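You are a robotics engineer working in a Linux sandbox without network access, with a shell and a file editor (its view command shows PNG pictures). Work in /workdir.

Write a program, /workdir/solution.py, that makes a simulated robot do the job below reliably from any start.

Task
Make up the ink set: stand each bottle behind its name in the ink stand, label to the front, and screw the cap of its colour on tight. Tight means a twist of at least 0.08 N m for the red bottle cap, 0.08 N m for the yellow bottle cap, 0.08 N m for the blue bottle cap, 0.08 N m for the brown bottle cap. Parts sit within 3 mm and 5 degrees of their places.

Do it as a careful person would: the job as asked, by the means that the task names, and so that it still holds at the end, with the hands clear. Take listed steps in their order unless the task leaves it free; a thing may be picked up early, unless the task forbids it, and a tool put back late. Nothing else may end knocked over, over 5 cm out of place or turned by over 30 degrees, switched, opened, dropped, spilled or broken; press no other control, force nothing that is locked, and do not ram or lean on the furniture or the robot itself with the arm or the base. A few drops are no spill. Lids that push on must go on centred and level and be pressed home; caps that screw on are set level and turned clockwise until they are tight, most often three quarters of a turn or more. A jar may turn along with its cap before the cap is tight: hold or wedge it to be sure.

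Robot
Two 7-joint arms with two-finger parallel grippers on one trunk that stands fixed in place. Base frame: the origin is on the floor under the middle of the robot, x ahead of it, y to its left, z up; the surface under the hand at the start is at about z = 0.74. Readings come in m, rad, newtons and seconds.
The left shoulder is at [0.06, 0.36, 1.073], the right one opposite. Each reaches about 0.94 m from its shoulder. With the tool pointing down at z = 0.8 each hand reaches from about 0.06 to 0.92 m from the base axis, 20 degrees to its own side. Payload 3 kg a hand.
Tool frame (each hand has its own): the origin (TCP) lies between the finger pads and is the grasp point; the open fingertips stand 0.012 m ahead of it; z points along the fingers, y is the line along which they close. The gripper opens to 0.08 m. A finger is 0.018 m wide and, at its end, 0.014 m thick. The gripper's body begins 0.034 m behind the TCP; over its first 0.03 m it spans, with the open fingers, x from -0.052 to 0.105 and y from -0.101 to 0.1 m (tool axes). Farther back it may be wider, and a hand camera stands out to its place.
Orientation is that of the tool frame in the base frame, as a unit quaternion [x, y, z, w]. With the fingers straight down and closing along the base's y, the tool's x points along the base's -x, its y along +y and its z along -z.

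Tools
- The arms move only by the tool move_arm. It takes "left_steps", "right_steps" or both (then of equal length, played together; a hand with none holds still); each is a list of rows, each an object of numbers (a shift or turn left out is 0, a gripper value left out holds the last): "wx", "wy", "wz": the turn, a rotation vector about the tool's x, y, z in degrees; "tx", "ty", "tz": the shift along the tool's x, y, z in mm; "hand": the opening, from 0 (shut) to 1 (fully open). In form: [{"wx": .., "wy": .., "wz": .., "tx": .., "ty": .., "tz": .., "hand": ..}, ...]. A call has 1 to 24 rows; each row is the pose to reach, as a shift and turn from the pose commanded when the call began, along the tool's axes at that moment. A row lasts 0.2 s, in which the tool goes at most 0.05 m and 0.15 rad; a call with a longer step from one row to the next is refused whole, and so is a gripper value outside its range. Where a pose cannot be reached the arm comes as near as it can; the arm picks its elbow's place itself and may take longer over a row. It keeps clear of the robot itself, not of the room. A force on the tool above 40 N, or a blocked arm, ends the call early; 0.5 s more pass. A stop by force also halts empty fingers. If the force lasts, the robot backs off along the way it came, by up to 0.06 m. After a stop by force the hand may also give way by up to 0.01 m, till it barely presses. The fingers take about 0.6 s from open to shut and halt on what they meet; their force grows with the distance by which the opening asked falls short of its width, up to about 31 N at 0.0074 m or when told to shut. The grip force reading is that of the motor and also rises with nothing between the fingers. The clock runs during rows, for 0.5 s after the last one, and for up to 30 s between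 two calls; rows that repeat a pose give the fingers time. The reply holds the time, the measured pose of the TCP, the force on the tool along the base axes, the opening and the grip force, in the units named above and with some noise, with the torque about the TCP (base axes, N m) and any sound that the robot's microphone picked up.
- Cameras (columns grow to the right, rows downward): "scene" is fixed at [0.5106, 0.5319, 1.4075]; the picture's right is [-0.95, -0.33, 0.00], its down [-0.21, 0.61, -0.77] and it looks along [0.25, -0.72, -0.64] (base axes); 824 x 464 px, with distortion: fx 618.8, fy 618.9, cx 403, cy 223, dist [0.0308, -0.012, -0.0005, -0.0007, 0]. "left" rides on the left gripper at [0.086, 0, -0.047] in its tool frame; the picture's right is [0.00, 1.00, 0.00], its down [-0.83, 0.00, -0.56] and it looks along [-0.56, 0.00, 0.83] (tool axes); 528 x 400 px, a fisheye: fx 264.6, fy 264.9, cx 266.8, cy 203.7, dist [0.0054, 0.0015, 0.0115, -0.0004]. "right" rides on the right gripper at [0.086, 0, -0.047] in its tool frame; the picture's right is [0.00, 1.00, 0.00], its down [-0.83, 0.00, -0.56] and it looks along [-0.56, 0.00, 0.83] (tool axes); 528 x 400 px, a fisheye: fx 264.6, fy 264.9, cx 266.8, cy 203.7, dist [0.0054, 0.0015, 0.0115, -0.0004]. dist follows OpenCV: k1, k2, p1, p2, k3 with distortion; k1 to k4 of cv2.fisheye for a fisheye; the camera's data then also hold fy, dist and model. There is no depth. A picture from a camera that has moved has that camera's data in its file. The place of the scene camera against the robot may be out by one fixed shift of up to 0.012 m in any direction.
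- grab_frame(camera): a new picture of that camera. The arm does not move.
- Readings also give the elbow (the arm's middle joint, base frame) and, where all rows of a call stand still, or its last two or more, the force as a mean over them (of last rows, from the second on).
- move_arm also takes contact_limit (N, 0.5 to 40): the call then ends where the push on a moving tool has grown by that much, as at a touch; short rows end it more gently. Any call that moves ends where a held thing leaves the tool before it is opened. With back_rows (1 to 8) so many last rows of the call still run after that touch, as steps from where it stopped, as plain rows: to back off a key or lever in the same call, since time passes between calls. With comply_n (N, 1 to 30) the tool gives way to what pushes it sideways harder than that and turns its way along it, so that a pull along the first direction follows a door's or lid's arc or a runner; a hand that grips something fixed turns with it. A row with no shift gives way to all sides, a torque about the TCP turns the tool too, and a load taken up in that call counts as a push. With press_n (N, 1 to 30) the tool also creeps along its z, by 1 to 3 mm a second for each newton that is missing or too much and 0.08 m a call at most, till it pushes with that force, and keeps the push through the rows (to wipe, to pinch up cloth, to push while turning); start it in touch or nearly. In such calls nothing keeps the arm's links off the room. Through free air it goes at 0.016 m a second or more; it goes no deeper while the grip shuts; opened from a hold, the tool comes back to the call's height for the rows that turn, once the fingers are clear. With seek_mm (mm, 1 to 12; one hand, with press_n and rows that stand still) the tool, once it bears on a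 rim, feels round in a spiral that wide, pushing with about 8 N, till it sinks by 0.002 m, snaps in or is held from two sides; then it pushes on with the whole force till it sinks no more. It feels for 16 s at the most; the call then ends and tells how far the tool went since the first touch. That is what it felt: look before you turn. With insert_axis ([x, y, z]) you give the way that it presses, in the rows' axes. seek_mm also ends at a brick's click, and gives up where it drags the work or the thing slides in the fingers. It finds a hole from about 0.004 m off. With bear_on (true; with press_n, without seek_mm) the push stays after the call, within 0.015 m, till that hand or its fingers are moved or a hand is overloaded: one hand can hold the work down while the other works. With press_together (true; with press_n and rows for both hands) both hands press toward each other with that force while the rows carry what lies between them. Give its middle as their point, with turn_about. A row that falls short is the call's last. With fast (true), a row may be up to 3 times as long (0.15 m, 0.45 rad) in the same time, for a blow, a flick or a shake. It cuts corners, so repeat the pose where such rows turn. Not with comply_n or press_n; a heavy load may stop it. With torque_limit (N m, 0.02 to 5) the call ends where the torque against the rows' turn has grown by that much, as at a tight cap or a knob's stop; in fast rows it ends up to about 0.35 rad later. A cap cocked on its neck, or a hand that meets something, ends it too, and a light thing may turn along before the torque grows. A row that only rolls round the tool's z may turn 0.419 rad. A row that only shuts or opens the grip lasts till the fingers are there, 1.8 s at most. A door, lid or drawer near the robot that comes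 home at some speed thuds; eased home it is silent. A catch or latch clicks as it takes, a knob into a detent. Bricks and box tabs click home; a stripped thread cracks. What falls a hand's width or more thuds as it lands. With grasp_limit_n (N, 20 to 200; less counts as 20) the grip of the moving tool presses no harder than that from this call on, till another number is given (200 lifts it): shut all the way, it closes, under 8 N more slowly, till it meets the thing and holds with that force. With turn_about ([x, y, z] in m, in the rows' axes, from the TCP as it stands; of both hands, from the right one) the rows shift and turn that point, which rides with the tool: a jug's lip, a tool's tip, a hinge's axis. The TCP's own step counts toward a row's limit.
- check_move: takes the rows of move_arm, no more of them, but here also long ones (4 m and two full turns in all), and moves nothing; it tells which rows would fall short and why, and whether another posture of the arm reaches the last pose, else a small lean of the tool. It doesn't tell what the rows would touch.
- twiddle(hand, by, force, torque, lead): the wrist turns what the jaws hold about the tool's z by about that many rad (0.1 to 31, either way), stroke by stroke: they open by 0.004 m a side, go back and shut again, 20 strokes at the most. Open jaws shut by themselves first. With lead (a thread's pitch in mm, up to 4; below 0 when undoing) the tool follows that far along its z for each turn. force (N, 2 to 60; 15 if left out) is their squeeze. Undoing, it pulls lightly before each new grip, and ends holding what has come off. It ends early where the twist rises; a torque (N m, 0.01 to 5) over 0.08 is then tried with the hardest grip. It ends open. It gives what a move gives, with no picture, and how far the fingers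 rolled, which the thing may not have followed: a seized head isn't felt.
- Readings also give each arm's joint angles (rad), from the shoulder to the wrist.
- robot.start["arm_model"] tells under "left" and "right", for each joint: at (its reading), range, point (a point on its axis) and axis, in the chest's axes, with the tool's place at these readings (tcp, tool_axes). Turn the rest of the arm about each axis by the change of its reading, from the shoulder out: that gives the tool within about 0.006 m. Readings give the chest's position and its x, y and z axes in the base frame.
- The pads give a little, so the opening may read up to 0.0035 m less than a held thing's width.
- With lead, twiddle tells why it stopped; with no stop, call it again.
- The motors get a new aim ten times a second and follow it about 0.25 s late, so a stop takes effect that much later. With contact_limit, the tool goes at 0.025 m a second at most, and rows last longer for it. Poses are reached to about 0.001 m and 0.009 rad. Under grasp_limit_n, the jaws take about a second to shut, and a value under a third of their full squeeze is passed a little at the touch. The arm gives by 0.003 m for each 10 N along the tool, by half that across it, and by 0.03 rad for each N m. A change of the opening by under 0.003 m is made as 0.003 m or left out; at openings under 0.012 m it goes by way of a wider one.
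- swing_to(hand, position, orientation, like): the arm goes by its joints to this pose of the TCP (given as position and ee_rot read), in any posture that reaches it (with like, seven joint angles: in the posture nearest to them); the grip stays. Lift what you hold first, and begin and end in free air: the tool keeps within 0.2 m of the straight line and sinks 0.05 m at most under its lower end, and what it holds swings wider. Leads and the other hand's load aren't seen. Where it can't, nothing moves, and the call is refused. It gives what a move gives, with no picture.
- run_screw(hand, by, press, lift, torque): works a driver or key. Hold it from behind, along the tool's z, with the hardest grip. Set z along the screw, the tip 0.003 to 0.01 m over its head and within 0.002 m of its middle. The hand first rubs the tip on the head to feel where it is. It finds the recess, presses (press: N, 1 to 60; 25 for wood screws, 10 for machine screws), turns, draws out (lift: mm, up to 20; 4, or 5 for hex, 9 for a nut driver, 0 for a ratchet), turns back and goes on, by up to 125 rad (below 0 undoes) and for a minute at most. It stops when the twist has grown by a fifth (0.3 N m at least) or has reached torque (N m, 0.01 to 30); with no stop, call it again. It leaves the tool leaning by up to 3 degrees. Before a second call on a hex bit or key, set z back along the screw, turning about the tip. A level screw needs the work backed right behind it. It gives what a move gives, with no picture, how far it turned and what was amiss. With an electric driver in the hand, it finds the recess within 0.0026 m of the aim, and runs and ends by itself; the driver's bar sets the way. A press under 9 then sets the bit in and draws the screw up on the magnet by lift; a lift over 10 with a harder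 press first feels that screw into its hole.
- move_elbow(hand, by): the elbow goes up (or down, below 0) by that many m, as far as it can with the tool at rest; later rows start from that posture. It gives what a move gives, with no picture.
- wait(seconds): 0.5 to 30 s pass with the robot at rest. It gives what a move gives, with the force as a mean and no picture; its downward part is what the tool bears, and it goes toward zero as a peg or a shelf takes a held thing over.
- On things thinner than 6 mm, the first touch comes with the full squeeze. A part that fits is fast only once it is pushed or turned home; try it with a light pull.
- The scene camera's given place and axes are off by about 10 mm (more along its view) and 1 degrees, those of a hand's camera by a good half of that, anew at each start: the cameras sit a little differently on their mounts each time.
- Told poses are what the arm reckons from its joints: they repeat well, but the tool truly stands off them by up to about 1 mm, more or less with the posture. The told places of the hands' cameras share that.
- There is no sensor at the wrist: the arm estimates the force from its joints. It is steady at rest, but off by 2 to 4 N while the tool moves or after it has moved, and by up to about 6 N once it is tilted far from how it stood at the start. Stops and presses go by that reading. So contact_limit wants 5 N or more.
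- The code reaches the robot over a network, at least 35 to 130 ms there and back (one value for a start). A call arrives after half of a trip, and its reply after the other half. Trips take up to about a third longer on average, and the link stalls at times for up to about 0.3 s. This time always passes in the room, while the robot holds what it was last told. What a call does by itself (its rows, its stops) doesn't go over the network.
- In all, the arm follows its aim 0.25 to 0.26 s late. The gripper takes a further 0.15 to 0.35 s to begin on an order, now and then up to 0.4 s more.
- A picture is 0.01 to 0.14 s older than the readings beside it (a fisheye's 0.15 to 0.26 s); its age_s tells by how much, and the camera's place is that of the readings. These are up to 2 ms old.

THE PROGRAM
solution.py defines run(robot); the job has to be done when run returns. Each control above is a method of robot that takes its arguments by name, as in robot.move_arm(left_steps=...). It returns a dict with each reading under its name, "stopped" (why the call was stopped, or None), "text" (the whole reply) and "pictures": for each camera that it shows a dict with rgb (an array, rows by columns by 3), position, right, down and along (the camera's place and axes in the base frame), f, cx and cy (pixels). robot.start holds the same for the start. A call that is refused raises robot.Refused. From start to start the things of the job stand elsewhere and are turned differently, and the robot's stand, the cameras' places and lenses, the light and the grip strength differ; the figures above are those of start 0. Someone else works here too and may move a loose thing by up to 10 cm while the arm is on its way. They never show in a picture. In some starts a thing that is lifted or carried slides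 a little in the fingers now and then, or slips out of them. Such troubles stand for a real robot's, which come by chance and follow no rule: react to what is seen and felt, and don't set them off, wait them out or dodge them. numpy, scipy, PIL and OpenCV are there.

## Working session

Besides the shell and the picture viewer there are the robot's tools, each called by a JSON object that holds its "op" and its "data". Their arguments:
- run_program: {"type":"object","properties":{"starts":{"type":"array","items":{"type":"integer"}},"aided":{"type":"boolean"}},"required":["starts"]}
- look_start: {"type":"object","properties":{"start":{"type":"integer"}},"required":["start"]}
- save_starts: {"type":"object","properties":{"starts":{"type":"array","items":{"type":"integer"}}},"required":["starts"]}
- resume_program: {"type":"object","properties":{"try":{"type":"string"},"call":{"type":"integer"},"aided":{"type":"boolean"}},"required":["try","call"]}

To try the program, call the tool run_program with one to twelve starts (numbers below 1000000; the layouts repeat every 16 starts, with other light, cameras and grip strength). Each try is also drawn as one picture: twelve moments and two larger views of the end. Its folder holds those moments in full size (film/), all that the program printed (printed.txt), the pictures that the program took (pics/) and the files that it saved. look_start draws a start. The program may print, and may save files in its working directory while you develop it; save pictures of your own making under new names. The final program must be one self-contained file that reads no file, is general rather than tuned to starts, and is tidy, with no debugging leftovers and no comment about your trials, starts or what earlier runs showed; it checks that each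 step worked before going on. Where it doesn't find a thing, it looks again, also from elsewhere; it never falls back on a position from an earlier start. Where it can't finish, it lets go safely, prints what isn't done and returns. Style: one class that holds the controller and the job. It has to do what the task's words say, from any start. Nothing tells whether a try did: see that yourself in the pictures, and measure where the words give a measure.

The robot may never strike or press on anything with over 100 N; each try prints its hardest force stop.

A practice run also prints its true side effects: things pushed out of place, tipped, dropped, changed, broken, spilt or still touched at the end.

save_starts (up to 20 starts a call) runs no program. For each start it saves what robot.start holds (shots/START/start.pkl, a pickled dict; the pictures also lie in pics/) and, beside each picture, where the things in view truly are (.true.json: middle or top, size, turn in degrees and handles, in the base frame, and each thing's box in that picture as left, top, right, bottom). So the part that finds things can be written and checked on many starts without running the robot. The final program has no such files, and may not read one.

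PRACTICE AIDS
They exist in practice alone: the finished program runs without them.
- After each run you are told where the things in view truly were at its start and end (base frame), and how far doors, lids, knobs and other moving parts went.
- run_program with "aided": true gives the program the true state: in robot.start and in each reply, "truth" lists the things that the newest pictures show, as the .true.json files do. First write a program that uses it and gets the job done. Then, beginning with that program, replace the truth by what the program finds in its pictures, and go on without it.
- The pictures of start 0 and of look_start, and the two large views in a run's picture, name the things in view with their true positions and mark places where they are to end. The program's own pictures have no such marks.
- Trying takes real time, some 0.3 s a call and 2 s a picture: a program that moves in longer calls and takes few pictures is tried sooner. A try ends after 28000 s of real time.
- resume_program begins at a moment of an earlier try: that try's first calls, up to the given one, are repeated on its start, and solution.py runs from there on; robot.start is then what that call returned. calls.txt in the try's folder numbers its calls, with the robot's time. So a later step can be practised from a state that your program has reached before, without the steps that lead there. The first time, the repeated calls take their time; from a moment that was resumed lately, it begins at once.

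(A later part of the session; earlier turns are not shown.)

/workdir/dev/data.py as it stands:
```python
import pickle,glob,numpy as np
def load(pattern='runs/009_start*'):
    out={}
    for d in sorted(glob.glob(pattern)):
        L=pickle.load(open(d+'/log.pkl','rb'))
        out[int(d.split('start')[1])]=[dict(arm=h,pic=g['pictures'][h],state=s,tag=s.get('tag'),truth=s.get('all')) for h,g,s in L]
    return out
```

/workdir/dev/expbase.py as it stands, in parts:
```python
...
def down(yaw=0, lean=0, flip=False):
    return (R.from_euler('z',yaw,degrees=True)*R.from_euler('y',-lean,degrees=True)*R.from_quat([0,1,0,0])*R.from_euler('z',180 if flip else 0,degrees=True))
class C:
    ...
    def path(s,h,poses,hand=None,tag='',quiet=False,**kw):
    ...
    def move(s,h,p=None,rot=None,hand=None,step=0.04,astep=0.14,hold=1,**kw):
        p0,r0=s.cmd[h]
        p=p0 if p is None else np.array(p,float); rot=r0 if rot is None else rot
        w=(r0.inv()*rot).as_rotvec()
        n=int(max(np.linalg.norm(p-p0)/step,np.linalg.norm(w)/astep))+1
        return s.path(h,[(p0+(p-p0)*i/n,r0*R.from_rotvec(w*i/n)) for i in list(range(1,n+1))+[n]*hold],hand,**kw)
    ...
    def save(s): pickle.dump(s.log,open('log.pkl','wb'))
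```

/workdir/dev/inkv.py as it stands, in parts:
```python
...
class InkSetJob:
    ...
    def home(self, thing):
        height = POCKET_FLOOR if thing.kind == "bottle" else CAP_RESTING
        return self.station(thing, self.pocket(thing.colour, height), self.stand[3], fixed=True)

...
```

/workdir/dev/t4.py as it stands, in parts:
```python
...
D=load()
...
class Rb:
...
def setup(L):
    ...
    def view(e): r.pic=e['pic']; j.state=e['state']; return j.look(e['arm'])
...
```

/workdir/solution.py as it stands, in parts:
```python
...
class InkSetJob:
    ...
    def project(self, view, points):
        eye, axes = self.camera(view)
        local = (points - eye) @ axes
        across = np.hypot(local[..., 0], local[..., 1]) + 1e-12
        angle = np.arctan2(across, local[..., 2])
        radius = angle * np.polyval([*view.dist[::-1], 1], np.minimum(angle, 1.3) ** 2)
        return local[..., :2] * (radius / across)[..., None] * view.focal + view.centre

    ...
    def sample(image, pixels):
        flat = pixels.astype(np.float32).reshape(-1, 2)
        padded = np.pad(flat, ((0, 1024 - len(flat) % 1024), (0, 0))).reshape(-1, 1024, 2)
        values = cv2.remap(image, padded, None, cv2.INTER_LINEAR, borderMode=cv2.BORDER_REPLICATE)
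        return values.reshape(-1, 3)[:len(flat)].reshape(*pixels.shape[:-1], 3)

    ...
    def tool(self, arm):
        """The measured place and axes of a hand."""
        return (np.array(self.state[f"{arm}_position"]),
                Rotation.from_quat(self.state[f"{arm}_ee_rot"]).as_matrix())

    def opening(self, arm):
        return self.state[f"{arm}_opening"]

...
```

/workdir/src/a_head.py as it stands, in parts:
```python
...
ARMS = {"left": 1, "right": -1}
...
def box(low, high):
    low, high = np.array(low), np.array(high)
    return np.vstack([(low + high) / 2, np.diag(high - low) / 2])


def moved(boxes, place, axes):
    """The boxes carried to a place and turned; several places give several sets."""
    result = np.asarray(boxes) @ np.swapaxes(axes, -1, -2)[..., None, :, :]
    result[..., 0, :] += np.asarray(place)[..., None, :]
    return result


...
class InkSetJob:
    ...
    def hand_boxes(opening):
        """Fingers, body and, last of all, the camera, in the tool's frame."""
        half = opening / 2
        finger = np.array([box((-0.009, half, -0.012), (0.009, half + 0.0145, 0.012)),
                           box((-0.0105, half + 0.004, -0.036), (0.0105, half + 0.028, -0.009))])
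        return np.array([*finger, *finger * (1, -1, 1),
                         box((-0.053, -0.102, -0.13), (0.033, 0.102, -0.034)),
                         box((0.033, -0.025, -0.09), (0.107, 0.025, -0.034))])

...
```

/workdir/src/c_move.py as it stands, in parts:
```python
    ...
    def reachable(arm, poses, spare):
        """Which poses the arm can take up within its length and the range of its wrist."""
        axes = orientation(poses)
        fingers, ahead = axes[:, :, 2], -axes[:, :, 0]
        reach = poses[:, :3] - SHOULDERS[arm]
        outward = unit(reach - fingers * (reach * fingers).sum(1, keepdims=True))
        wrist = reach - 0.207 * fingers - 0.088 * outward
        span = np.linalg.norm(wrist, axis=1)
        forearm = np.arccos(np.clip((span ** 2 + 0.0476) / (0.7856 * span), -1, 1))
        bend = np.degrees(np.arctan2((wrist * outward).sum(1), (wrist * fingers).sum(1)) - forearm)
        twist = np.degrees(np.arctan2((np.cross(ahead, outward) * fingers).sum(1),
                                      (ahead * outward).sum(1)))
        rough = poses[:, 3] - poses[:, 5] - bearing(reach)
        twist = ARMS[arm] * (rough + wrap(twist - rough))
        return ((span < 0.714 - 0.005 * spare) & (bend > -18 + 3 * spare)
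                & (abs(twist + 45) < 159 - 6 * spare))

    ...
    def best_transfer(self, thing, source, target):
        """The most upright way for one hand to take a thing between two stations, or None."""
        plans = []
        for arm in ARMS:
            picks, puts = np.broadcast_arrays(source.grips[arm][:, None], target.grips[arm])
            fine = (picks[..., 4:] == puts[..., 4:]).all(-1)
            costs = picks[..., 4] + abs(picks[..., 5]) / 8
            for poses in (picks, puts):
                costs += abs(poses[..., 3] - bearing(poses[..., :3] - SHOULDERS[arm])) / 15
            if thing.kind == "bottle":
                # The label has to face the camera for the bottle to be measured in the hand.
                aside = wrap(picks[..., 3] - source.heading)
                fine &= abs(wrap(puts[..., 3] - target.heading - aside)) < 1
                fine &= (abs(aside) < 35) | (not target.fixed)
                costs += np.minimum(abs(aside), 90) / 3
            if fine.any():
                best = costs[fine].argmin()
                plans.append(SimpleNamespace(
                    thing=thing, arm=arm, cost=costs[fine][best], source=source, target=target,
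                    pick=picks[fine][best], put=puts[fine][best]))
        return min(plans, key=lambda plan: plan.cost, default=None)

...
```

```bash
            axes = orientation(pose) @ self.held.axes
            pose[4] += np.degrees(np.arcsin(axes[:, 2] @ turn_z(pose[3])[:, 0]))
            if self.held.thing.kind == "bottle":
                pose[3] += wrap(heading - bearing(axes[:, 0]))
        pose[:3] = foot - orientation(pose) @ self.held.foot
        return pose

    def still_held(self):
        """Whether the load is still in the fingers; if not, it has to be looked for."""
        if self.held and not self.holds(self.held.arm, self.held.thing):
            thing = self.held.thing
            self.held, thing.stage, thing.foot, thing.heading = None, "loose", None, None
        return self.held is not None

    def release(self, stage, opening):
        arm, thing = self.held.arm, self.held.thing
        thing.foot, axes = self.load_frame()
        thing.stage, thing.seen_from = stage, np.inf
        thing.heading = bearing(axes[:, 0]) if thing.kind == "bottle" else None
        if stage == "loose":
            thing.foot[2] = BENCH
        self.grip(arm, opening)
        self.held = None
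        self.move(arm, raised(self.pose[arm], 0.03), step=0.015)

    def lower(self, pose):
        """Lower the load till it is borne; gives how far it stays above the pose."""
        arm = self.held.arm
        self.move(arm, raised(pose, -0.001), rest=0, contact_limit=TOUCH)
        return self.tool(arm)[0][2] - pose[2]

    def put_down(self, pose, foot, heading):
        """Stand the load on the bench."""
        arm = self.held.arm
        if not self.travel(arm, raised(self.pose_for(pose, foot, heading), 0.012)):
            return
        self.check_load(self.look(arm))
        pose = self.pose_for(pose, foot, heading)
        self.move(arm, raised(pose, 0.012))
        if self.still_held():
            self.lower(pose)
        if self.still_held():
            self.release("loose", GRIPS[self.held.thing.kind].opening)

    def line_up(self, plan, height, hover, nudge=(0, 0, 0)):
        """Measure load and stand, and hold the load over its pocket; gives the pose for `height`."""
        view = self.look(plan.arm)
        if not (self.still_held() and self.check_load(view)):
            return None
        self.refit_stand(view)
        foot = self.pocket(plan.thing.colour, height) + (*nudge[:2], 0)
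        pose = self.pose_for(plan.put, foot, self.stand[3] + nudge[2])
        if not self.possible(plan.arm, pose[None], self.hand_boxes(self.opening(plan.arm)),
                             self.obstacles(spare=0))[0]:
            return None
        self.settle(plan.arm, raised(pose, hover))
        return pose if self.still_held() else None

    def seat_bottle(self, plan):
        """Lower the held bottle into its pocket, easing it in where it catches."""
        arm, hover = plan.arm, STAND_TOP - POCKET_FLOOR + 0.005
        above = raised(self.pose_for(plan.put, plan.target.foot, plan.target.heading), hover + 0.004)
        if not self.travel(arm, above):
            return
        for nudge in NUDGES:
            pose = self.line_up(plan, POCKET_FLOOR, hover, nudge)
            if pose is None:
                return
            left = self.lower(pose)
            for _ in range(2):
                if not self.still_held() or not 0.002 < left < hover - 0.0055:
                    break
                here = self.pose[arm]
                self.move(arm, *(here + np.array(EASING)), here, step=0.002, rest=0)
                left = self.lower(pose)
            if not self.still_held():
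                return
            if left <= 0.002:
                self.release("placed", STROKE_OPENING)
                self.check_bottle(self.look(arm), plan.thing)
                return
            self.move(arm, raised(pose, hover + 0.002), step=0.01)

    def check_bottle(self, view, bottle):
        """See that a bottle stands right down in its pocket with its label to the front."""
        foot = self.pocket(bottle.colour, POCKET_FLOOR)
        bottle.heading = self.stand[3]
        fit = self.measure(view, bottle, foot, turn_z(bottle.heading),
                           (0.001, 0.001, 0.003, 0, 0, 2))
        if fit and np.linalg.norm(fit.foot - foot) < 0.003:
            bottle.foot = foot
            return True
        bottle.stage, bottle.foot, bottle.heading = "loose", None, None
        return False

    def set_cap(self, plan):
        """Set the held cap level on its bottle's neck and start it on the thread."""
        arm, hover = plan.arm, 0.012
        above = raised(self.pose_for(plan.put, plan.target.foot, 0), hover + 0.006)
        if not self.travel(arm, above):
            return
        for nudge in NUDGES:
            pose = self.line_up(plan, CAP_RESTING, hover, nudge)
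            if pose is None:
                return
            left = self.lower(pose)
            if not self.still_held():
                return
            if left <= 0.002:
                turned = self.pose[arm] - (0, 0, THREAD_PITCH / 12, 30, 0, 0)
                if self.possible(arm, between([pose, turned], 0.01, 5),
                                 self.hand_boxes(STROKE_OPENING), self.obstacles()).all():
                    self.move(arm, turned, rest=0)
                self.release("placed", STROKE_OPENING)
                return
            self.move(arm, raised(pose, hover + 0.004), step=0.01)

    def transfer(self, plan):
        """Carry out a plan; what can't be delivered is stood back where it came from."""
        arm, thing = plan.arm, plan.thing
        thing.tries += 1
        if not self.pick(plan):
            self.move(arm, raised(self.pose[arm], 0.04))
            if thing.foot is None:
                self.note(self.look(arm))
            return
        self.move(arm, raised(self.pose[arm], 0.012), step=0.006, rest=0)
        if self.still_held():
            if not plan.target.fixed:
                self.put_down(plan.put, plan.target.foot, plan.target.heading)
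            elif thing.kind == "bottle":
                self.seat_bottle(plan)
            else:
                self.set_cap(plan)
        if self.still_held():
            self.put_down(plan.pick, plan.source.foot, plan.source.heading)
        if self.still_held():
            raise RuntimeError(f"no way to put the {thing.colour} {thing.kind} down")

    # ---------------------------------------------------------------- screwing

    def cap_lift(self, arm, cap):
        """How far a cap on its bottle is from being screwed home; None if it isn't there."""
        view = self.look(arm)
        self.refit_stand(view)
        fit = self.measure(view, cap, self.pocket(cap.colour, cap.foot[2]), np.eye(3),
                           (0.0005, 0.0005, 0.004, 0, 0, 0), 0.006)
        if fit is None:
            return None
        cap.foot = self.pocket(cap.colour, fit.foot[2])
        return fit.foot[2] - CAP_HOME

    def screw(self, cap):
        """Turn a cap stroke by stroke till it is felt to be tight and seen to be down."""
        cap.tries += 1
        arm, start, end = self.plan_strokes(cap)
        self.grip(arm, STROKE_OPENING)
        if not self.travel(arm, raised(start, 0.03)):
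            return
        if self.cap_lift(arm, cap) is None:
            cap.stage, cap.foot = "loose", None
            return
        start[:2] = end[:2] = cap.foot[:2]
        self.settle(arm, raised(start, 0.025))
        tight = False
        if self.move(arm, start, contact_limit=TOUCH):
            for _ in range(int(1200 / (start[3] - end[3]))):
                self.grip(arm, 0, force=20)
                if not self.holds(arm, cap):
                    break
                tight = not self.move(arm, end, rest=0, torque_limit=0.14)
                self.grip(arm, STROKE_OPENING)
                if tight:
                    break
                self.move(arm, start, rest=0)
        self.grip(arm, STROKE_OPENING)
        self.move(arm, raised(self.pose[arm], 0.03), step=0.015)
        lift = self.cap_lift(arm, cap)
        if tight and lift is not None and lift < 0.0015:
            cap.stage = "tight"

    # ---------------------------------------------------------------- the job

    def pending(self, kind, stage):
        return [thing for thing in self.things.values()
                if (thing.kind, thing.stage) == (kind, stage) and thing.tries < TRIES
                and (kind == "bottle" or self.things["bottle", thing.colour].stage == "placed")]

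    def advance(self):
        """Take the next step: bottles first, then cap after cap. Tells whether there was one."""
        bottles = self.pending("bottle", "loose")
        if not bottles and self.pending("cap", "placed"):
            self.screw(self.pending("cap", "placed")[0])
            return True
        things = bottles or self.pending("cap", "loose")
        if not things:
            return False
        self.search(things)
        for bottle in bottles:
            self.find_label(bottle)
        known = [thing for thing in things
                 if thing.foot is not None and (thing.kind == "cap" or thing.heading is not None)]
        plan = self.plan(known) if known else None
        if plan:
            self.transfer(plan)
        else:
            for thing in things:
                thing.foot = thing.heading = None
                thing.tries += 3
        return True

    def let_go(self):
        """Stand a load down where it is and take both hands away."""
        if self.held:
            arm = self.held.arm
            self.lower(raised(self.pose[arm], BENCH - self.load_frame()[0][2]))
            self.release("loose", GRIPS[self.held.thing.kind].opening)
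        for arm in sorted(ARMS, key=lambda arm: self.pose[arm][2]):
            self.park(arm)

    def run(self):
        try:
            self.get_bearings()
            while self.advance():
                pass
        except (RuntimeError, self.robot.Refused) as error:
            print(f"Stopped: {error}")
        self.let_go()
        goals = {"bottle": ("placed", "in its pocket"), "cap": ("tight", "screwed on tight")}
        undone = [f"the {thing.colour} {thing.kind} is not {goals[thing.kind][1]}"
                  for thing in self.things.values() if thing.stage != goals[thing.kind][0]]
        print("Not done: " + "; ".join(undone) if undone else "The ink set is made up.")
E
cat > src/e_run.py <<'E'


def run(robot):
    InkSetJob(robot).run()
E
python - <<'E'
a=open('/workdir/src/a_head.py').read()
a=a.replace('TRIES = 8\n','''TRIES = 8
# How freely a held thing may shift (ahead, across, up) and turn (about the same) in the fingers.
IN_HAND_SPREAD = (0.002, 0.0003, 0.002, 0.5, 4, 4)
# Offsets in x, y and heading for one try after another at a pocket or neck.
NUDGES = ((0, 0, 0), (0, 0, 0), (0.0013, 0, 0), (-0.0013, 0, 0), (0, 0.0013, 0), (0, -0.0013, 0))
# Small turns and shifts that ease a bottle past the rim of its pocket.
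EASING = ((0, 0, 0, 2.5, 0, 0), (0, 0, 0, -2.5, 0, 0), (0.001, 0, 0, 0, 0, 0),
          (0, 0.001, 0, 0, 0, 0), (-0.001, 0, 0, 0, 0, 0), (0, -0.001, 0, 0, 0, 0))
''')
open('/workdir/src/a_head.py','w').write(a)
E
cat > dev/devtail.py <<'E'


import pickle, time, traceback
np.set_printoptions(precision=1, suppress=True, linewidth=220)
def _f(v):
    if isinstance(v, SimpleNamespace):
        if hasattr(v, 'pick'): return f"plan({v.thing.colour} {v.thing.kind} {v.arm} {'home' if v.target.fixed else 'spot'} {_f(v.pick)} -> {_f(v.put)})"
        if hasattr(v, 'kind'): return f"{v.colour} {v.kind}"
        if hasattr(v, 'share'): return f"fit({v.foot*1000} h{v.heading:.1f} tilt{np.degrees(v.axes[:2,2])} n{v.count} {v.share:.2f}{' L' if getattr(v,'label',0) else ''})"
        if hasattr(v, 'rgb'): return f"view{v.index}"
        return 'ns'
    if isinstance(v, np.ndarray):
        if v.shape == (6,): return str(v * [1000, 1000, 1000, 1, 1, 1])
        if v.shape == (3,): return str(v * 1000)
        return 'arr'
    if isinstance(v, (float, np.floating)): return f"{v:.4f}"
    if isinstance(v, (list, tuple)): return '(' + ','.join(_f(a) for a in v) + ')'
    return str(v)
class Dev(InkSetJob):
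    depth = 0
    def __init__(self, robot):
        super().__init__(robot); self.log = []
    def say(self, *a): print(f"{self.state['t']:6.1f}", ' ' * self.depth, *a)
    def look(self, arm):
        robot = self.robot; job = self
        class Tap:
            def grab_frame(s, camera):
                o = robot.grab_frame(camera=camera)
                snap = pickle.dumps({k: v for k, v in job.__dict__.items() if k not in ('robot', 'log', 'state')})
                job.log.append((arm, dict(o), dict({k: v for k, v in job.state.items() if k != 'pictures'}, snap=snap))); return o
        self.robot = Tap()
        try: view = super().look(arm)
        finally: self.robot = robot
        view.index = len(self.log) - 1
        return view
    def move(self, arm, *goals, **kw):
        ok = super().move(arm, *goals, **kw)
        o = self.state
        extra = [l[:120] for l in o['text'].split('\n') if not l.startswith(('t:', 'left', 'right', 'chest', 'stopped'))]
        if not ok or extra or 'torque_limit' in kw:
            p, R = self.tool(arm)
            self.say('MOVE', arm, ok, _f(goals[-1]), 'err', (p - goals[-1][:3]) * 1000, Rotation.from_matrix(R @ orientation(goals[-1]).T).as_rotvec(degrees=True), 'F', o[arm + '_ft_force'], 'Tz', o[arm + '_wrist_torque'][2], 'op', o[arm + '_opening'], (o['stopped'] or '')[:70], extra or '')
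        return ok
    def note(self, view):
        before = {k: (t.foot, t.heading) for k, t in self.things.items()}
        super().note(view)
        for k, t in self.things.items():
            f, h = before[k]
            if (f is None) != (t.foot is None) or (f is not None and np.linalg.norm(f - t.foot) > 0.006) or (h is None) != (t.heading is None):
                self.say('NOTE', _f(view), _f(t), _f(f), '->', _f(t.foot), _f(t.heading))
    def check_load(self, view):
        f, R = self.held.foot, self.held.axes
        ok = super().check_load(view)
        if not ok or f is not self.held.foot:
            A = self.tool(view.arm)[1]
            self.say('SLID' if ok else 'LOAD NOT SEEN', _f(view), A @ (self.held.foot - f) * 1000, Rotation.from_matrix(A @ self.held.axes @ R.T @ A.T).as_rotvec(degrees=True))
        return ok
    def still_held(self):
        h = self.held; ok = super().still_held()
        if h and not ok: self.say('DROPPED', _f(h.thing), _f(self.pose[h.arm]), self.opening(h.arm))
        return ok
    def refit_stand(self, view):
        s = self.stand; super().refit_stand(view); self.say('stand', _f(view), (self.stand - s) * [1000, 1000, 1000, 1] if s is not self.stand else 'NO FIT')
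    def route(self, arm, goal):
        w = super().route(arm, goal)
        if w is None: self.say('NO ROUTE', arm, _f(self.pose[arm]), _f(goal))
        return w
    def measure(self, view, thing, *a, **k):
        r = super().measure(view, thing, *a, **k); self.say('measure', _f(view), _f(thing), _f(r)); return r
def _trace(name):
    base = getattr(InkSetJob, name)
    def method(self, *a, **k):
        self.depth += 1; t = time.process_time()
        try: r = base(self, *a, **k)
        finally: self.depth -= 1
        self.say(name.upper(), *[_f(v) for v in a if not hasattr(v, 'pick')], '=', _f(r) if name not in ('calibrate', 'find_stand') else (self.stand * [1000, 1000, 1000, 1], self.mount[a[0]] * 1000 if a else ''), f"cpu {time.process_time()-t:.1f}" if name == 'plan' else '')
        return r
    setattr(Dev, name, method)
for _n in ['plan', 'pick', 'lower', 'check_bottle', 'plan_strokes', 'cap_lift', 'screw', 'calibrate', 'find_stand', 'release', 'look_from']: _trace(_n)
def run(robot):
    import sys, io, contextlib
    job = Dev(robot); buffer = io.StringIO()
    try:
        with contextlib.redirect_stdout(buffer):
            try: job.run()
            except Exception: print(traceback.format_exc())
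    finally:
        text = buffer.getvalue(); open('trace.txt', 'w').write(text)
        pickle.dump(job.log, open('log.pkl', 'wb'))
        print({w: text.count(w) for w in ['SLID', 'DROPPED', 'NO ROUTE', 'NOT SEEN', 'PICK = False', 'LOOK_FROM', 'LOWER']}, text.strip().split('\n')[-1][:300])
E
cat > build.sh <<'E'
#!/bin/bash
cd /workdir
cat src/a_head.py src/b_see.py src/c_move.py src/d_job.py > dev/inkv.py
if [ "$1" = final ]; then cat dev/inkv.py src/e_run.py > solution.py; else cat dev/inkv.py dev/devtail.py > solution.py; fi
python -c "import solution"
E
chmod +x build.sh; ./build.sh; rm -f src/c_min.py
cat > dev/t7.py <<'E'
# offline planning on the 16 layouts
import sys,time,json,glob,pickle; sys.path.insert(0,'.')
from solution import *
from solution import _f
NAME={('bottle','red'):'madder',('bottle','yellow'):'weld',('bottle','blue'):'woad',('bottle','brown'):'walnut',**{('cap',c):c for c in COLOURS}}
for s in map(int,sys.argv[1:]):
    T={}
    for f in glob.glob(f'shots/{s}/pics/*.true.json'):
        j=json.load(open(f)); j=j if isinstance(j,list) else j.get('things',j)
        for t in j: T[t['name']]=t
    c=np.array(T['ink stand']['centre']) if 'ink stand' in T else np.array(T['brush yoke']['centre'])+[.11,-.44,0]
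    r=SimpleNamespace(start=pickle.load(open(f'shots/{s}/start.pkl','rb')))
    j=InkSetJob(r); j.stand=np.array([*c[:2],STAND_TOP,0]); j.slots=dict(zip(COLOURS,(1.5,.5,-.5,-1.5)))
    j.leaflet=moved([box((-0.004, -0.23, 0), (0.03, 0.23, 0.31))], np.array([c[0]+.07,c[1],BENCH]), Rotation.from_euler('y',25,degrees=True).as_matrix())
    for k,t in j.things.items():
        tr=[v for n,v in T.items() if n.startswith(NAME[k])][0]; t.foot=np.array([*tr['centre'][:2],BENCH]); t.heading=wrap(tr['yaw']+90) if k[0]=='bottle' else None
    out=[]; t0=time.time()
    for kind in GRIPS:
        while j.pending(kind,'loose'):
            p=j.plan(j.pending(kind,'loose'))
            if p is None: out.append('NONE'); break
            t=p.thing; t.tries+=1; t.foot=p.target.foot; t.heading=0 if kind=='bottle' else None
            txt=f"{t.colour[:3]}{'' if p.target.fixed else '*'}:{p.arm[0]}{p.put[4]:.0f}{'f' if p.put[5] else ''}@{p.put[3]:.0f}"
            if p.target.fixed:
                t.stage='placed'
                if kind=='cap':
                    a,b,e=j.plan_strokes(t); txt+=f"[{a[0]}{b[4]:.0f}{'f' if b[5] else ''} {b[3]-e[3]:.0f}]"; t.foot=j.pocket(t.colour,CAP_HOME)
            out.append(txt)
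    print(s,*out,'%.0fs'%(time.time()-t0))
E
python dev/t7.py $(seq 0 15)
```

```text
Traceback (most recent call last):
  File "/workdir/dev/t7.py", line 20, in <module>
    p=j.plan(j.pending(kind,'loose'))
  File "/workdir/solution.py", line 838, in plan
    plan = planner(thing, source, target)
  File "/workdir/solution.py", line 807, in plan_by_spot
    spots = self.free_spots(thing)
  File "/workdir/solution.py", line 798, in free_spots
    room = moved([box((-0.045, -0.045, 0.003), (0.045, 0.045, 0.03))], spots, np.eye(3))
  File "/workdir/solution.py", line 112, in moved
    result[..., 0, :] += np.asarray(place)[..., None, :]
ValueError: non-broadcastable output operand with shape (1,3) doesn't match the broadcast shape (138,1,3)
```

```bash
cd /workdir && python - <<'E'
a=open('src/a_head.py').read()
a=a.replace('''    result = np.asarray(boxes) @ np.swapaxes(axes, -1, -2)[..., None, :, :]
    result[..., 0, :] += np.asarray(place)[..., None, :]
    return result
''','''    turned = np.asarray(boxes) @ np.swapaxes(axes, -1, -2)[..., None, :, :]
    return turned + place[..., None, None, :] * [[1], [0], [0], [0]]
''')
open('src/a_head.py','w').write(a)
E
./build.sh; python dev/t7.py $(seq 0 15)
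```

```text
0 blu:r8@0 red:l21@0 yel*:l0@0 yel:r15@30 bro*:l0@-20 bro:r8@20 bro:r8@20[r8 120] yel:r15@20[r15 70] blu:r8@20[r8 80] red:r21@30[l21 70] 1s
1 yel:l0@0 bro:r8@0 blu:l15@-30 red:l8@-20 yel:r0@30[l0 120] bro:r0@20[r0 120] red:l0@-30[r0 120] blu:r0@20[r0 120] 1s
2 blu:l21@0 bro:r15@20 red:l8@0 yel*:l0@0 yel:l15@-30 yel:l15@-20[l15 80] bro:r15@20[r15 80] red:l8@-20[l8 100] blu:r21@30[l21 70] 1s
3 yel:l0@-10 bro:l15@0 blu:l15@-30 red*:l0@10 red:l8@-20 yel:l0@-20[l0 120] bro:r0@20[r0 120] red:l0@-20[l0 120] blu:r8@30[r8 120] 1s
4 yel:l0@0 red:l8@-20 bro:l0@0 blu*:l0@0 blu:l15@-30 yel:l0@-20[l0 120] bro:l0@-20[l0 120] red:l0@-10[l0 120] blu:r21@30[l0 120] 1s
5 yel:l0@0 blu:r8@20 red:l8@-20 bro:l15@-30 yel:l8@-20[l0 120] bro:r0@20[r0 120] blu:r8@30[r8 120] red:l21@-20[l0 120] 1s
6 yel:r0@0 blu:r8@20 bro:r8@20 red:l8@-20 yel:r0@30[r0 120] blu:r0@30[r0 120] bro:l0@-30[l0 120] red:r15@30[l0 120] 1s
7 yel:l15@0 blu:l21@-30 bro:l27@-30 red:l8@-20 yel:l15@-20[l15 80] bro:r15@20[r15 80] blu:r21@30[l21 70] red*:r0@20 red:l8@-20[l8 100] 1s
8 yel:l0@0 blu:l8@20 red:l8@-20 bro:l8@20 yel:l0@-20[l0 120] bro:r8@30[r8 120] blu:r15@30[l0 120] red:l8@-20[l0 120] 1s
9 yel:l0@0 blu:r8@20 bro:l15@20 red*:l0@20 red:l8@-20 yel:r0@30[r0 120] bro:r0@20[r0 120] red:l0@-20[r0 120] blu:r0@30[l0 120] 1s
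10 yel:l8@0 blu:r15@-30 bro:l39@20 red:l8@-20 yel:r8@30[l8 120] red:l0@-20[l0 120] bro:r0@20[r0 120] blu:r0@20[r0 120] 1s
11 yel:l0@0 bro:l8@0 blu:l15@-30 red:l8@-20 yel:l0@-20[l0 120] bro:r8@30[r8 120] blu:l15@-20[l0 120] red:l8@-20[l0 120] 1s
12 red:l21@-10 yel*:l0@0 yel:l33@-20 bro*:l0@0 bro:r33@0 NONE red:l33f@-20[l27 70] yel*:r8@30 bro:r33f@20[r39 60] yel:l33f@-20[l39 60] 2s
13 yel:l0@0 blu:l8@20 bro:l8@20 red*:l0@-30 red:l8@-20 yel:l0@-20[l0 120] blu:r0@30[r0 120] bro:r0@30[r0 120] red:l0@-20[l0 120] 1s
14 yel:r0@0 blu:r8@20 red:l8@-20 bro:r27@20 yel:r8@20[r0 120] blu:r0@20[r0 120] red:r8@30[l8 120] bro:r0@20[r0 120] 1s
15 yel:l0@0 blu:r8@20 bro:l15@-30 red:l8@-20 yel:l0@-20[l0 120] red:l0@-20[l0 120] blu:r8@30[r8 120] bro:r0@20[r0 120] 1s
```

```bash
cd /workdir && cat >> dev/t7.py <<'E'
    if s==12:
        t=j.things['bottle','blue']
        for o in j.things.values():
            if o.kind=='cap': o.foot=None
        for rem in [[],['yellow','brown']]:
            for c in rem: j.things['bottle',c].foot=None
            h=j.home(t); print({a:[(int(p[3]),int(p[4])) for p in g] for a,g in h.grips.items()})
E
python dev/t7.py 12
```

```text
12 red:l21@-10 yel*:l0@0 yel:l33@-20 bro*:l0@0 bro:r33@0 NONE red:l33f@-20[l27 70] yel*:r8@30 bro:r33f@20[r39 60] yel:l33f@-20[l39 60] 3s
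{'left': [(-40, 44)], 'right': []}
{'left': [(-40, 44), (-30, 44), (-20, 44), (-10, 44)], 'right': []}
```

```bash
cd /workdir && cat > dev/t8.py <<'E'
import sys; sys.path.insert(0,'dev')
from t4 import *
from PIL import Image, ImageDraw
L=D[39]; j,view=setup(L); e=L[20]; v=view(e); p,R=j.tool('right'); h=j.opening('right')/2
Z,Y=np.mgrid[-0.04:0.016:0.0001,0.0:0.06:0.0001]
P=np.stack([0*Z+0.009,Y,Z],-1)
out=[]
for sg in (1,-1):
    im=j.sample(v.rgb,j.project(v,(P*(1,sg,1))@R.T+p)).astype(np.uint8)
    for z in range(0,560,100): im[z,::4]=(0,255,0)
    for y in range(int(h*1e4),600,100): im[::4,y]=(255,0,0)
    out.append(im)
Image.fromarray(np.hstack(out)).save('pics/m.png')
E
python dev/t8.py; cat > dev/e7.py <<'E'
def run(robot):
    c=C(robot); S=np.array([0.06,0.36,1.073])
    c.move('right',[0.5,-0.48,1.05],down(0),quiet=True)
    for lean,z in ((0,0.88),(39,0.88)):
        for span in (0.70,0.708,0.712,0.715,0.717,0.719):
            l=np.radians(lean); dz=z+.207*np.cos(l)-.088*np.sin(l)-1.073
            d=np.sqrt(span**2-dz**2)+.207*np.sin(l)+.088*np.cos(l); a=np.radians(-35)
            c.move('left',[0.06+d*np.cos(a),0.36+d*np.sin(a),z],down(-35+(20 if span==.712 else 0),lean),hold=2,tag=f'{lean} {span}')
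E
cat dev/expbase.py dev/e7.py > solution.py
```

```text
(no output)
```

View /workdir/pics/m.png

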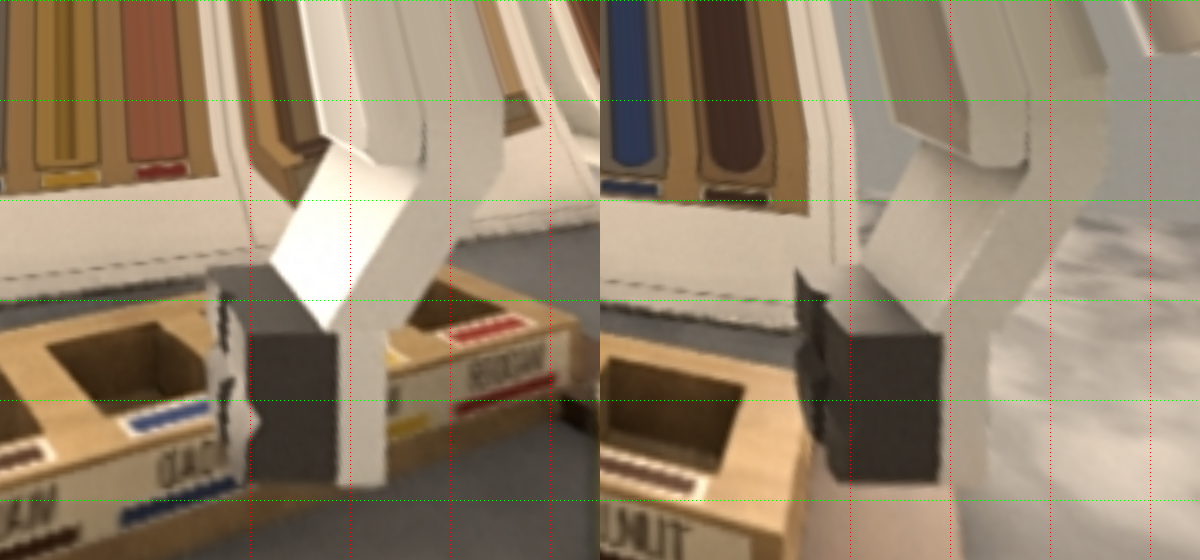

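{"op": "run_program", "data": {"starts": [12]}}

```text
start 12: the program ran to its end; ended at 22 s after 13 calls; force stops 0; side effects: none; picture: runs/010_start12/film.png
truly, at the start (base frame, m): madder ink bottle middle [0.72, 0.286, 0.775], turned -82.0 degrees; weld ink bottle middle [0.784, 0.037, 0.775], turned 145.0 degrees; woad ink bottle middle [0.706, 0.167, 0.775], turned 29.0 degrees; walnut ink bottle middle [0.82, 0.186, 0.775], turned -58.0 degrees; red bottle cap middle [0.698, -0.221, 0.748], turned -116.0 degrees; yellow bottle cap middle [0.825, -0.143, 0.748], turned -105.0 degrees; blue bottle cap middle [0.702, -0.061, 0.748], turned -105.0 degrees; brown bottle cap middle [0.809, -0.09, 0.748], turned -110.0 degrees; brush yoke middle [0.77, 0.47, 0.745], turned -87.0 degrees; pine brush head middle [0.9, 0.378, 0.786], turned -90.0 degrees; hemp brush head middle [0.9, 0.419, 0.786], turned -90.0 degrees
truly, at the end (base frame, m): madder ink bottle middle [0.72, 0.286, 0.775], turned -82.0 degrees; weld ink bottle middle [0.784, 0.037, 0.775], turned 145.0 degrees; woad ink bottle middle [0.706, 0.167, 0.775], turned 29.0 degrees; walnut ink bottle middle [0.82, 0.186, 0.775], turned -58.0 degrees; red bottle cap middle [0.698, -0.221, 0.748], turned -116.0 degrees; yellow bottle cap middle [0.825, -0.143, 0.748], turned -105.0 degrees; blue bottle cap middle [0.702, -0.061, 0.748], turned -105.0 degrees; brown bottle cap middle [0.809, -0.09, 0.748], turned -110.0 degrees; ink stand middle [0.88, 0.03, 0.754], turned -90.0 degrees; ink set leaflet middle [1.066, 0.079, 0.873], turned -94.0 degrees; grooved cheek middle [0.71, -0.635, 0.75], turned -90.0 degrees; mould divider middle [0.84, -0.565, 0.75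], turned -87.0 degrees; grooved cheek middle [0.758, -0.635, 0.75], turned 90.0 degrees
5.5 0 0.7 l [705.4 -92.  880. ] err [ 0.02 -0.1   0.  ] [0.14 0.07 0.2 ] F [-0.2, -0.5, -0.3] T [-0.12, 0.14, -0.18] op 0.0799 0.0  
6.7 0 0.708 l [712.  -96.5 879.7] err [ 0.07 -0.01 -0.3 ] [0.14 0.07 0.2 ] F [-1.2, 1.1, 0.3] T [-0.35, 0.0, 0.09] op 0.0799 0.1  
8.4 0 0.712 l [715.1 -98.9 880.1] err [-0.11 -0.12  0.1 ] [0.   0.   0.18] F [-0.6, 0.6, 0.8] T [-0.2, 0.04, 0.01] op 0.0799 0.1  
10.1 0 0.715 l [ 717.9 -100.6  880. ] err [ 0.23 -0.1   0.  ] [0.03 0.11 0.09] F [-0.6, -0.4, 0.6] T [0.05, 0.08, -0.08] op 0.0799 0.1  
11.3 0 0.717 l [ 719.5 -102.1  879.7] err [ 0.19 -0.45 -0.3 ] [0.  0.  0.2] F [-1.3, -0.1, 0.1] T [-0.12, -0.05, 0.0] op 0.0799 0.0  
12.6 0 0.719 l [ 721.1 -103.1  880.1] err [ 0.16 -0.3   0.1 ] [0.  0.  0.2] F [-1.3, 0.7, 0.2] T [-0.21, -0.01, 0.14] op 0.0799 0.0  
14.6 39 0.7 l [ 791.8 -152.7  880.1] err [ 0.16 -0.4   0.1 ] [0.03 0.03 0.06] F [0.6, 0.5, 0.1] T [-0.07, 0.02, 0.04] op 0.0799 0.0  
15.9 39 0.708 l [ 798.6 -157.3  879.9] err [ 0.36 -0.38 -0.1 ] [0.03 0.03 0.06] F [0.1, 0.3, 0.2] T [-0.05, 0.1, 0.08] op 0.0799 0.1  
17.7 39 0.712 l [ 801.6 -159.4  879.9] err [ 0.05 -0.16 -0.1 ] [ 0.03 -0.25  0.03] F [0.2, -1.2, -0.1] T [0.24, 0.07, 0.05] op 0.0799 0.0  
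19.4 39 0.715 l [ 803.8 -161.   879.9] err [-0.22 -0.03 -0.1 ] [ 0.21 -0.03 -0.11] F [1.4, -1.6, -0.8] T [0.07, 0.23, -0.04] op 0.0799 0.0  
20.6 39 0.717 l [ 805.6 -162.2  880.1] err [-0.07 -0.07  0.1 ] [ 0.17 -0.01 -0.01] F [1.4, -1.5, -0.5] T [0.14, 0.0, 0.11] op 0.0799 0.2  
21.9 39 0.719 l [ 806.8 -163.3  879.4] err [-0.52 -0.02 -0.6 ] [ 0.17 -0.01 -0.01] F [1.2, -1.1, -0.2] T [0.21, 0.03, 0.12] op 0.0799 0.1
```

```bash
cd /workdir && python - <<'E'
a=open('src/a_head.py').read()
a=a.replace('''                           box((-0.0105, half + 0.004, -0.036), (0.0105, half + 0.028, -0.009))])''','''                           box((-0.009, half + 0.008, -0.017), (0.009, half + 0.02, -0.01)),
                           box((-0.0105, half + 0.009, -0.036), (0.0105, half + 0.026, -0.016))])''')
open('src/a_head.py','w').write(a)
c=open('src/c_move.py').read()
c=c.replace("span < 0.714 - 0.005 * spare","span < 0.7175 - 0.0045 * spare")
c=c.replace("costs += np.minimum(abs(aside), 90) / 3","costs += np.minimum(abs(aside), 90) / 6 + 10 * (abs(aside) > 35)")
c=c.replace('''        plans = []
        for arm in ARMS:
            picks, puts''','''        least_lean = max(np.vstack(list(end.grips.values()))[:, 4].min(initial=90)
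                         for end in (source, target))
        plans = []
        for arm in ARMS:
            picks, puts''')
c=c.replace('''            fine = (picks[..., 4:] == puts[..., 4:]).all(-1)
''','''            fine = (picks[..., 4:] == puts[..., 4:]).all(-1) & (picks[..., 4] < least_lean + 18)
''')
open('src/c_move.py','w').write(c)
t=open('dev/t7.py').read(); open('dev/t7.py','w').write(t[:t.index('    if s==12')])
E
./build.sh; python dev/t7.py 0 2 7 10 12 14
```

```text
0 blu:r8@0 red:l15@-20 yel*:l0@0 yel:r15@30 bro*:l0@-20 bro:r8@20 bro:r0@20[r0 120] yel:r15@20[r15 80] blu:r8@20[r8 100] red:r21@30[l21 70] 1s
2 blu:l21@0 bro:r15@20 red:l8@0 yel*:l0@0 yel:l15@-30 yel:l15@-20[l15 100] bro:r15@20[r15 90] red:l8@-20[l8 120] blu:r21@30[l21 70] 1s
7 yel:l15@0 blu:l21@-30 bro:l27@-30 red:l8@-20 yel:l15@-20[l15 100] bro:r15@20[r15 90] blu:r21@30[l21 70] red*:r0@20 red:l8@-20[l8 120] 1s
10 yel:l8@0 blu:r15@-30 red:l8@-20 bro*:l0@0 bro:r8@20 yel:r8@30[r8 120] red:l0@-20[l0 120] bro:r0@20[r0 120] blu:r0@20[r0 120] 1s
12 red:l21@0 yel*:l0@0 yel:l27@-30 blu*:l0@-30 blu:l39@-20 bro*:l0@0 bro:r33@20 blu:l39f@-20[l44 50] red:l27f@-20[l27 70] yel*:r8@20 yel:l27f@-30[l33 20] bro:r33f@20[r44 30] 1s
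14 yel:r0@0 blu:r8@20 red:l8@-20 bro*:l0@0 bro:r8@20 yel:r8@20[r0 120] blu:r0@20[r0 120] red:r8@30[r8 120] bro:r0@20[r0 120] 1s
```

{"op": "run_program", "data": {"starts": [17]}}

```text
start 17: the program ran to its end; ended at 1076 s after 710 calls; force stops 0; side effects: none; picture: runs/011_start17/film.png
truly, at the start (base frame, m): madder ink bottle middle [0.656, 0.204, 0.775], turned -70.0 degrees; weld ink bottle middle [0.659, 0.025, 0.775], turned -104.0 degrees; woad ink bottle middle [0.635, 0.12, 0.775], turned -73.0 degrees; walnut ink bottle middle [0.712, 0.109, 0.775], turned -77.0 degrees; red bottle cap middle [0.55, -0.241, 0.748], turned -66.0 degrees; yellow bottle cap middle [0.622, -0.162, 0.748], turned -98.0 degrees; blue bottle cap middle [0.709, -0.253, 0.748], turned -107.0 degrees; brown bottle cap middle [0.661, -0.208, 0.748], turned -91.0 degrees; pine brush head middle [0.75, 0.278, 0.786], turned -90.0 degrees; hemp brush head middle [0.75, 0.319, 0.786], turned -90.0 degrees; brush yoke middle [0.62, 0.37, 0.745], turned -87.0 degrees; flax brush head middle [0.75, 0.36, 0.786], turned -90.0 degrees; heather brush head middle [0.75, 0.401, 0.786], turned -90.0 degrees; ink stand middle [0.73, -0.07, 0.754], turned -90.0 degrees; rush brush head middle [0.75, 0.442, 0.786], turned -90.0 degrees; ink set leaflet middle [0.893, -0.029, 0.873], turned -94.0 degrees
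truly, at the end (base frame, m): madder ink bottle middle [0.73, 0.008, 0.783], turned -90.0 degrees; weld ink bottle middle [0.73, -0.044, 0.783], turned -91.0 degrees; woad ink bottle middle [0.73, -0.096, 0.783], turned -91.0 degrees; walnut ink bottle middle [0.73, -0.148, 0.783], turned -91.0 degrees; red bottle cap middle [0.556, -0.233, 0.748], turned -66.0 degrees; yellow bottle cap middle [0.618, -0.158, 0.748], turned -96.0 degrees; blue bottle cap middle [0.71, -0.248, 0.748], turned -106.0 degrees; brown bottle cap middle [0.659, -0.203, 0.748], turned -90.0 degrees; brush yoke middle [0.62, 0.37, 0.745], turned -87.0 degrees; rush brush head middle [0.75, 0.442, 0.786], turned -90.0 degrees; heather brush head middle [0.75, 0.401, 0.786], turned -90.0 degrees; flax brush head middle [0.75, 0.36, 0.786], turned -90.0 degrees; hemp brush head middle [0.75, 0.319, 0.786], turned -90.0 degrees; grooved cheek middle [0.56, -0.735, 0.75], turned -90.0 degrees; mould divider middle [0.69, -0.665, 0.75], turned -87.0 degrees; grooved cheek middle [0.608, -0.735, 0.75], turned 90.0 degrees
{'SLID': 25, 'DROPPED': 0, 'NO ROUTE': 3, 'NOT SEEN': 0, 'PICK = False': 4, 'LOOK_FROM': 2, 'LOWER': 33} Not done: the red cap is not screwed on tight; the yellow cap is not screwed on tight; the blue cap is not screwed on tight; the brown cap is not screwed on tight
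```

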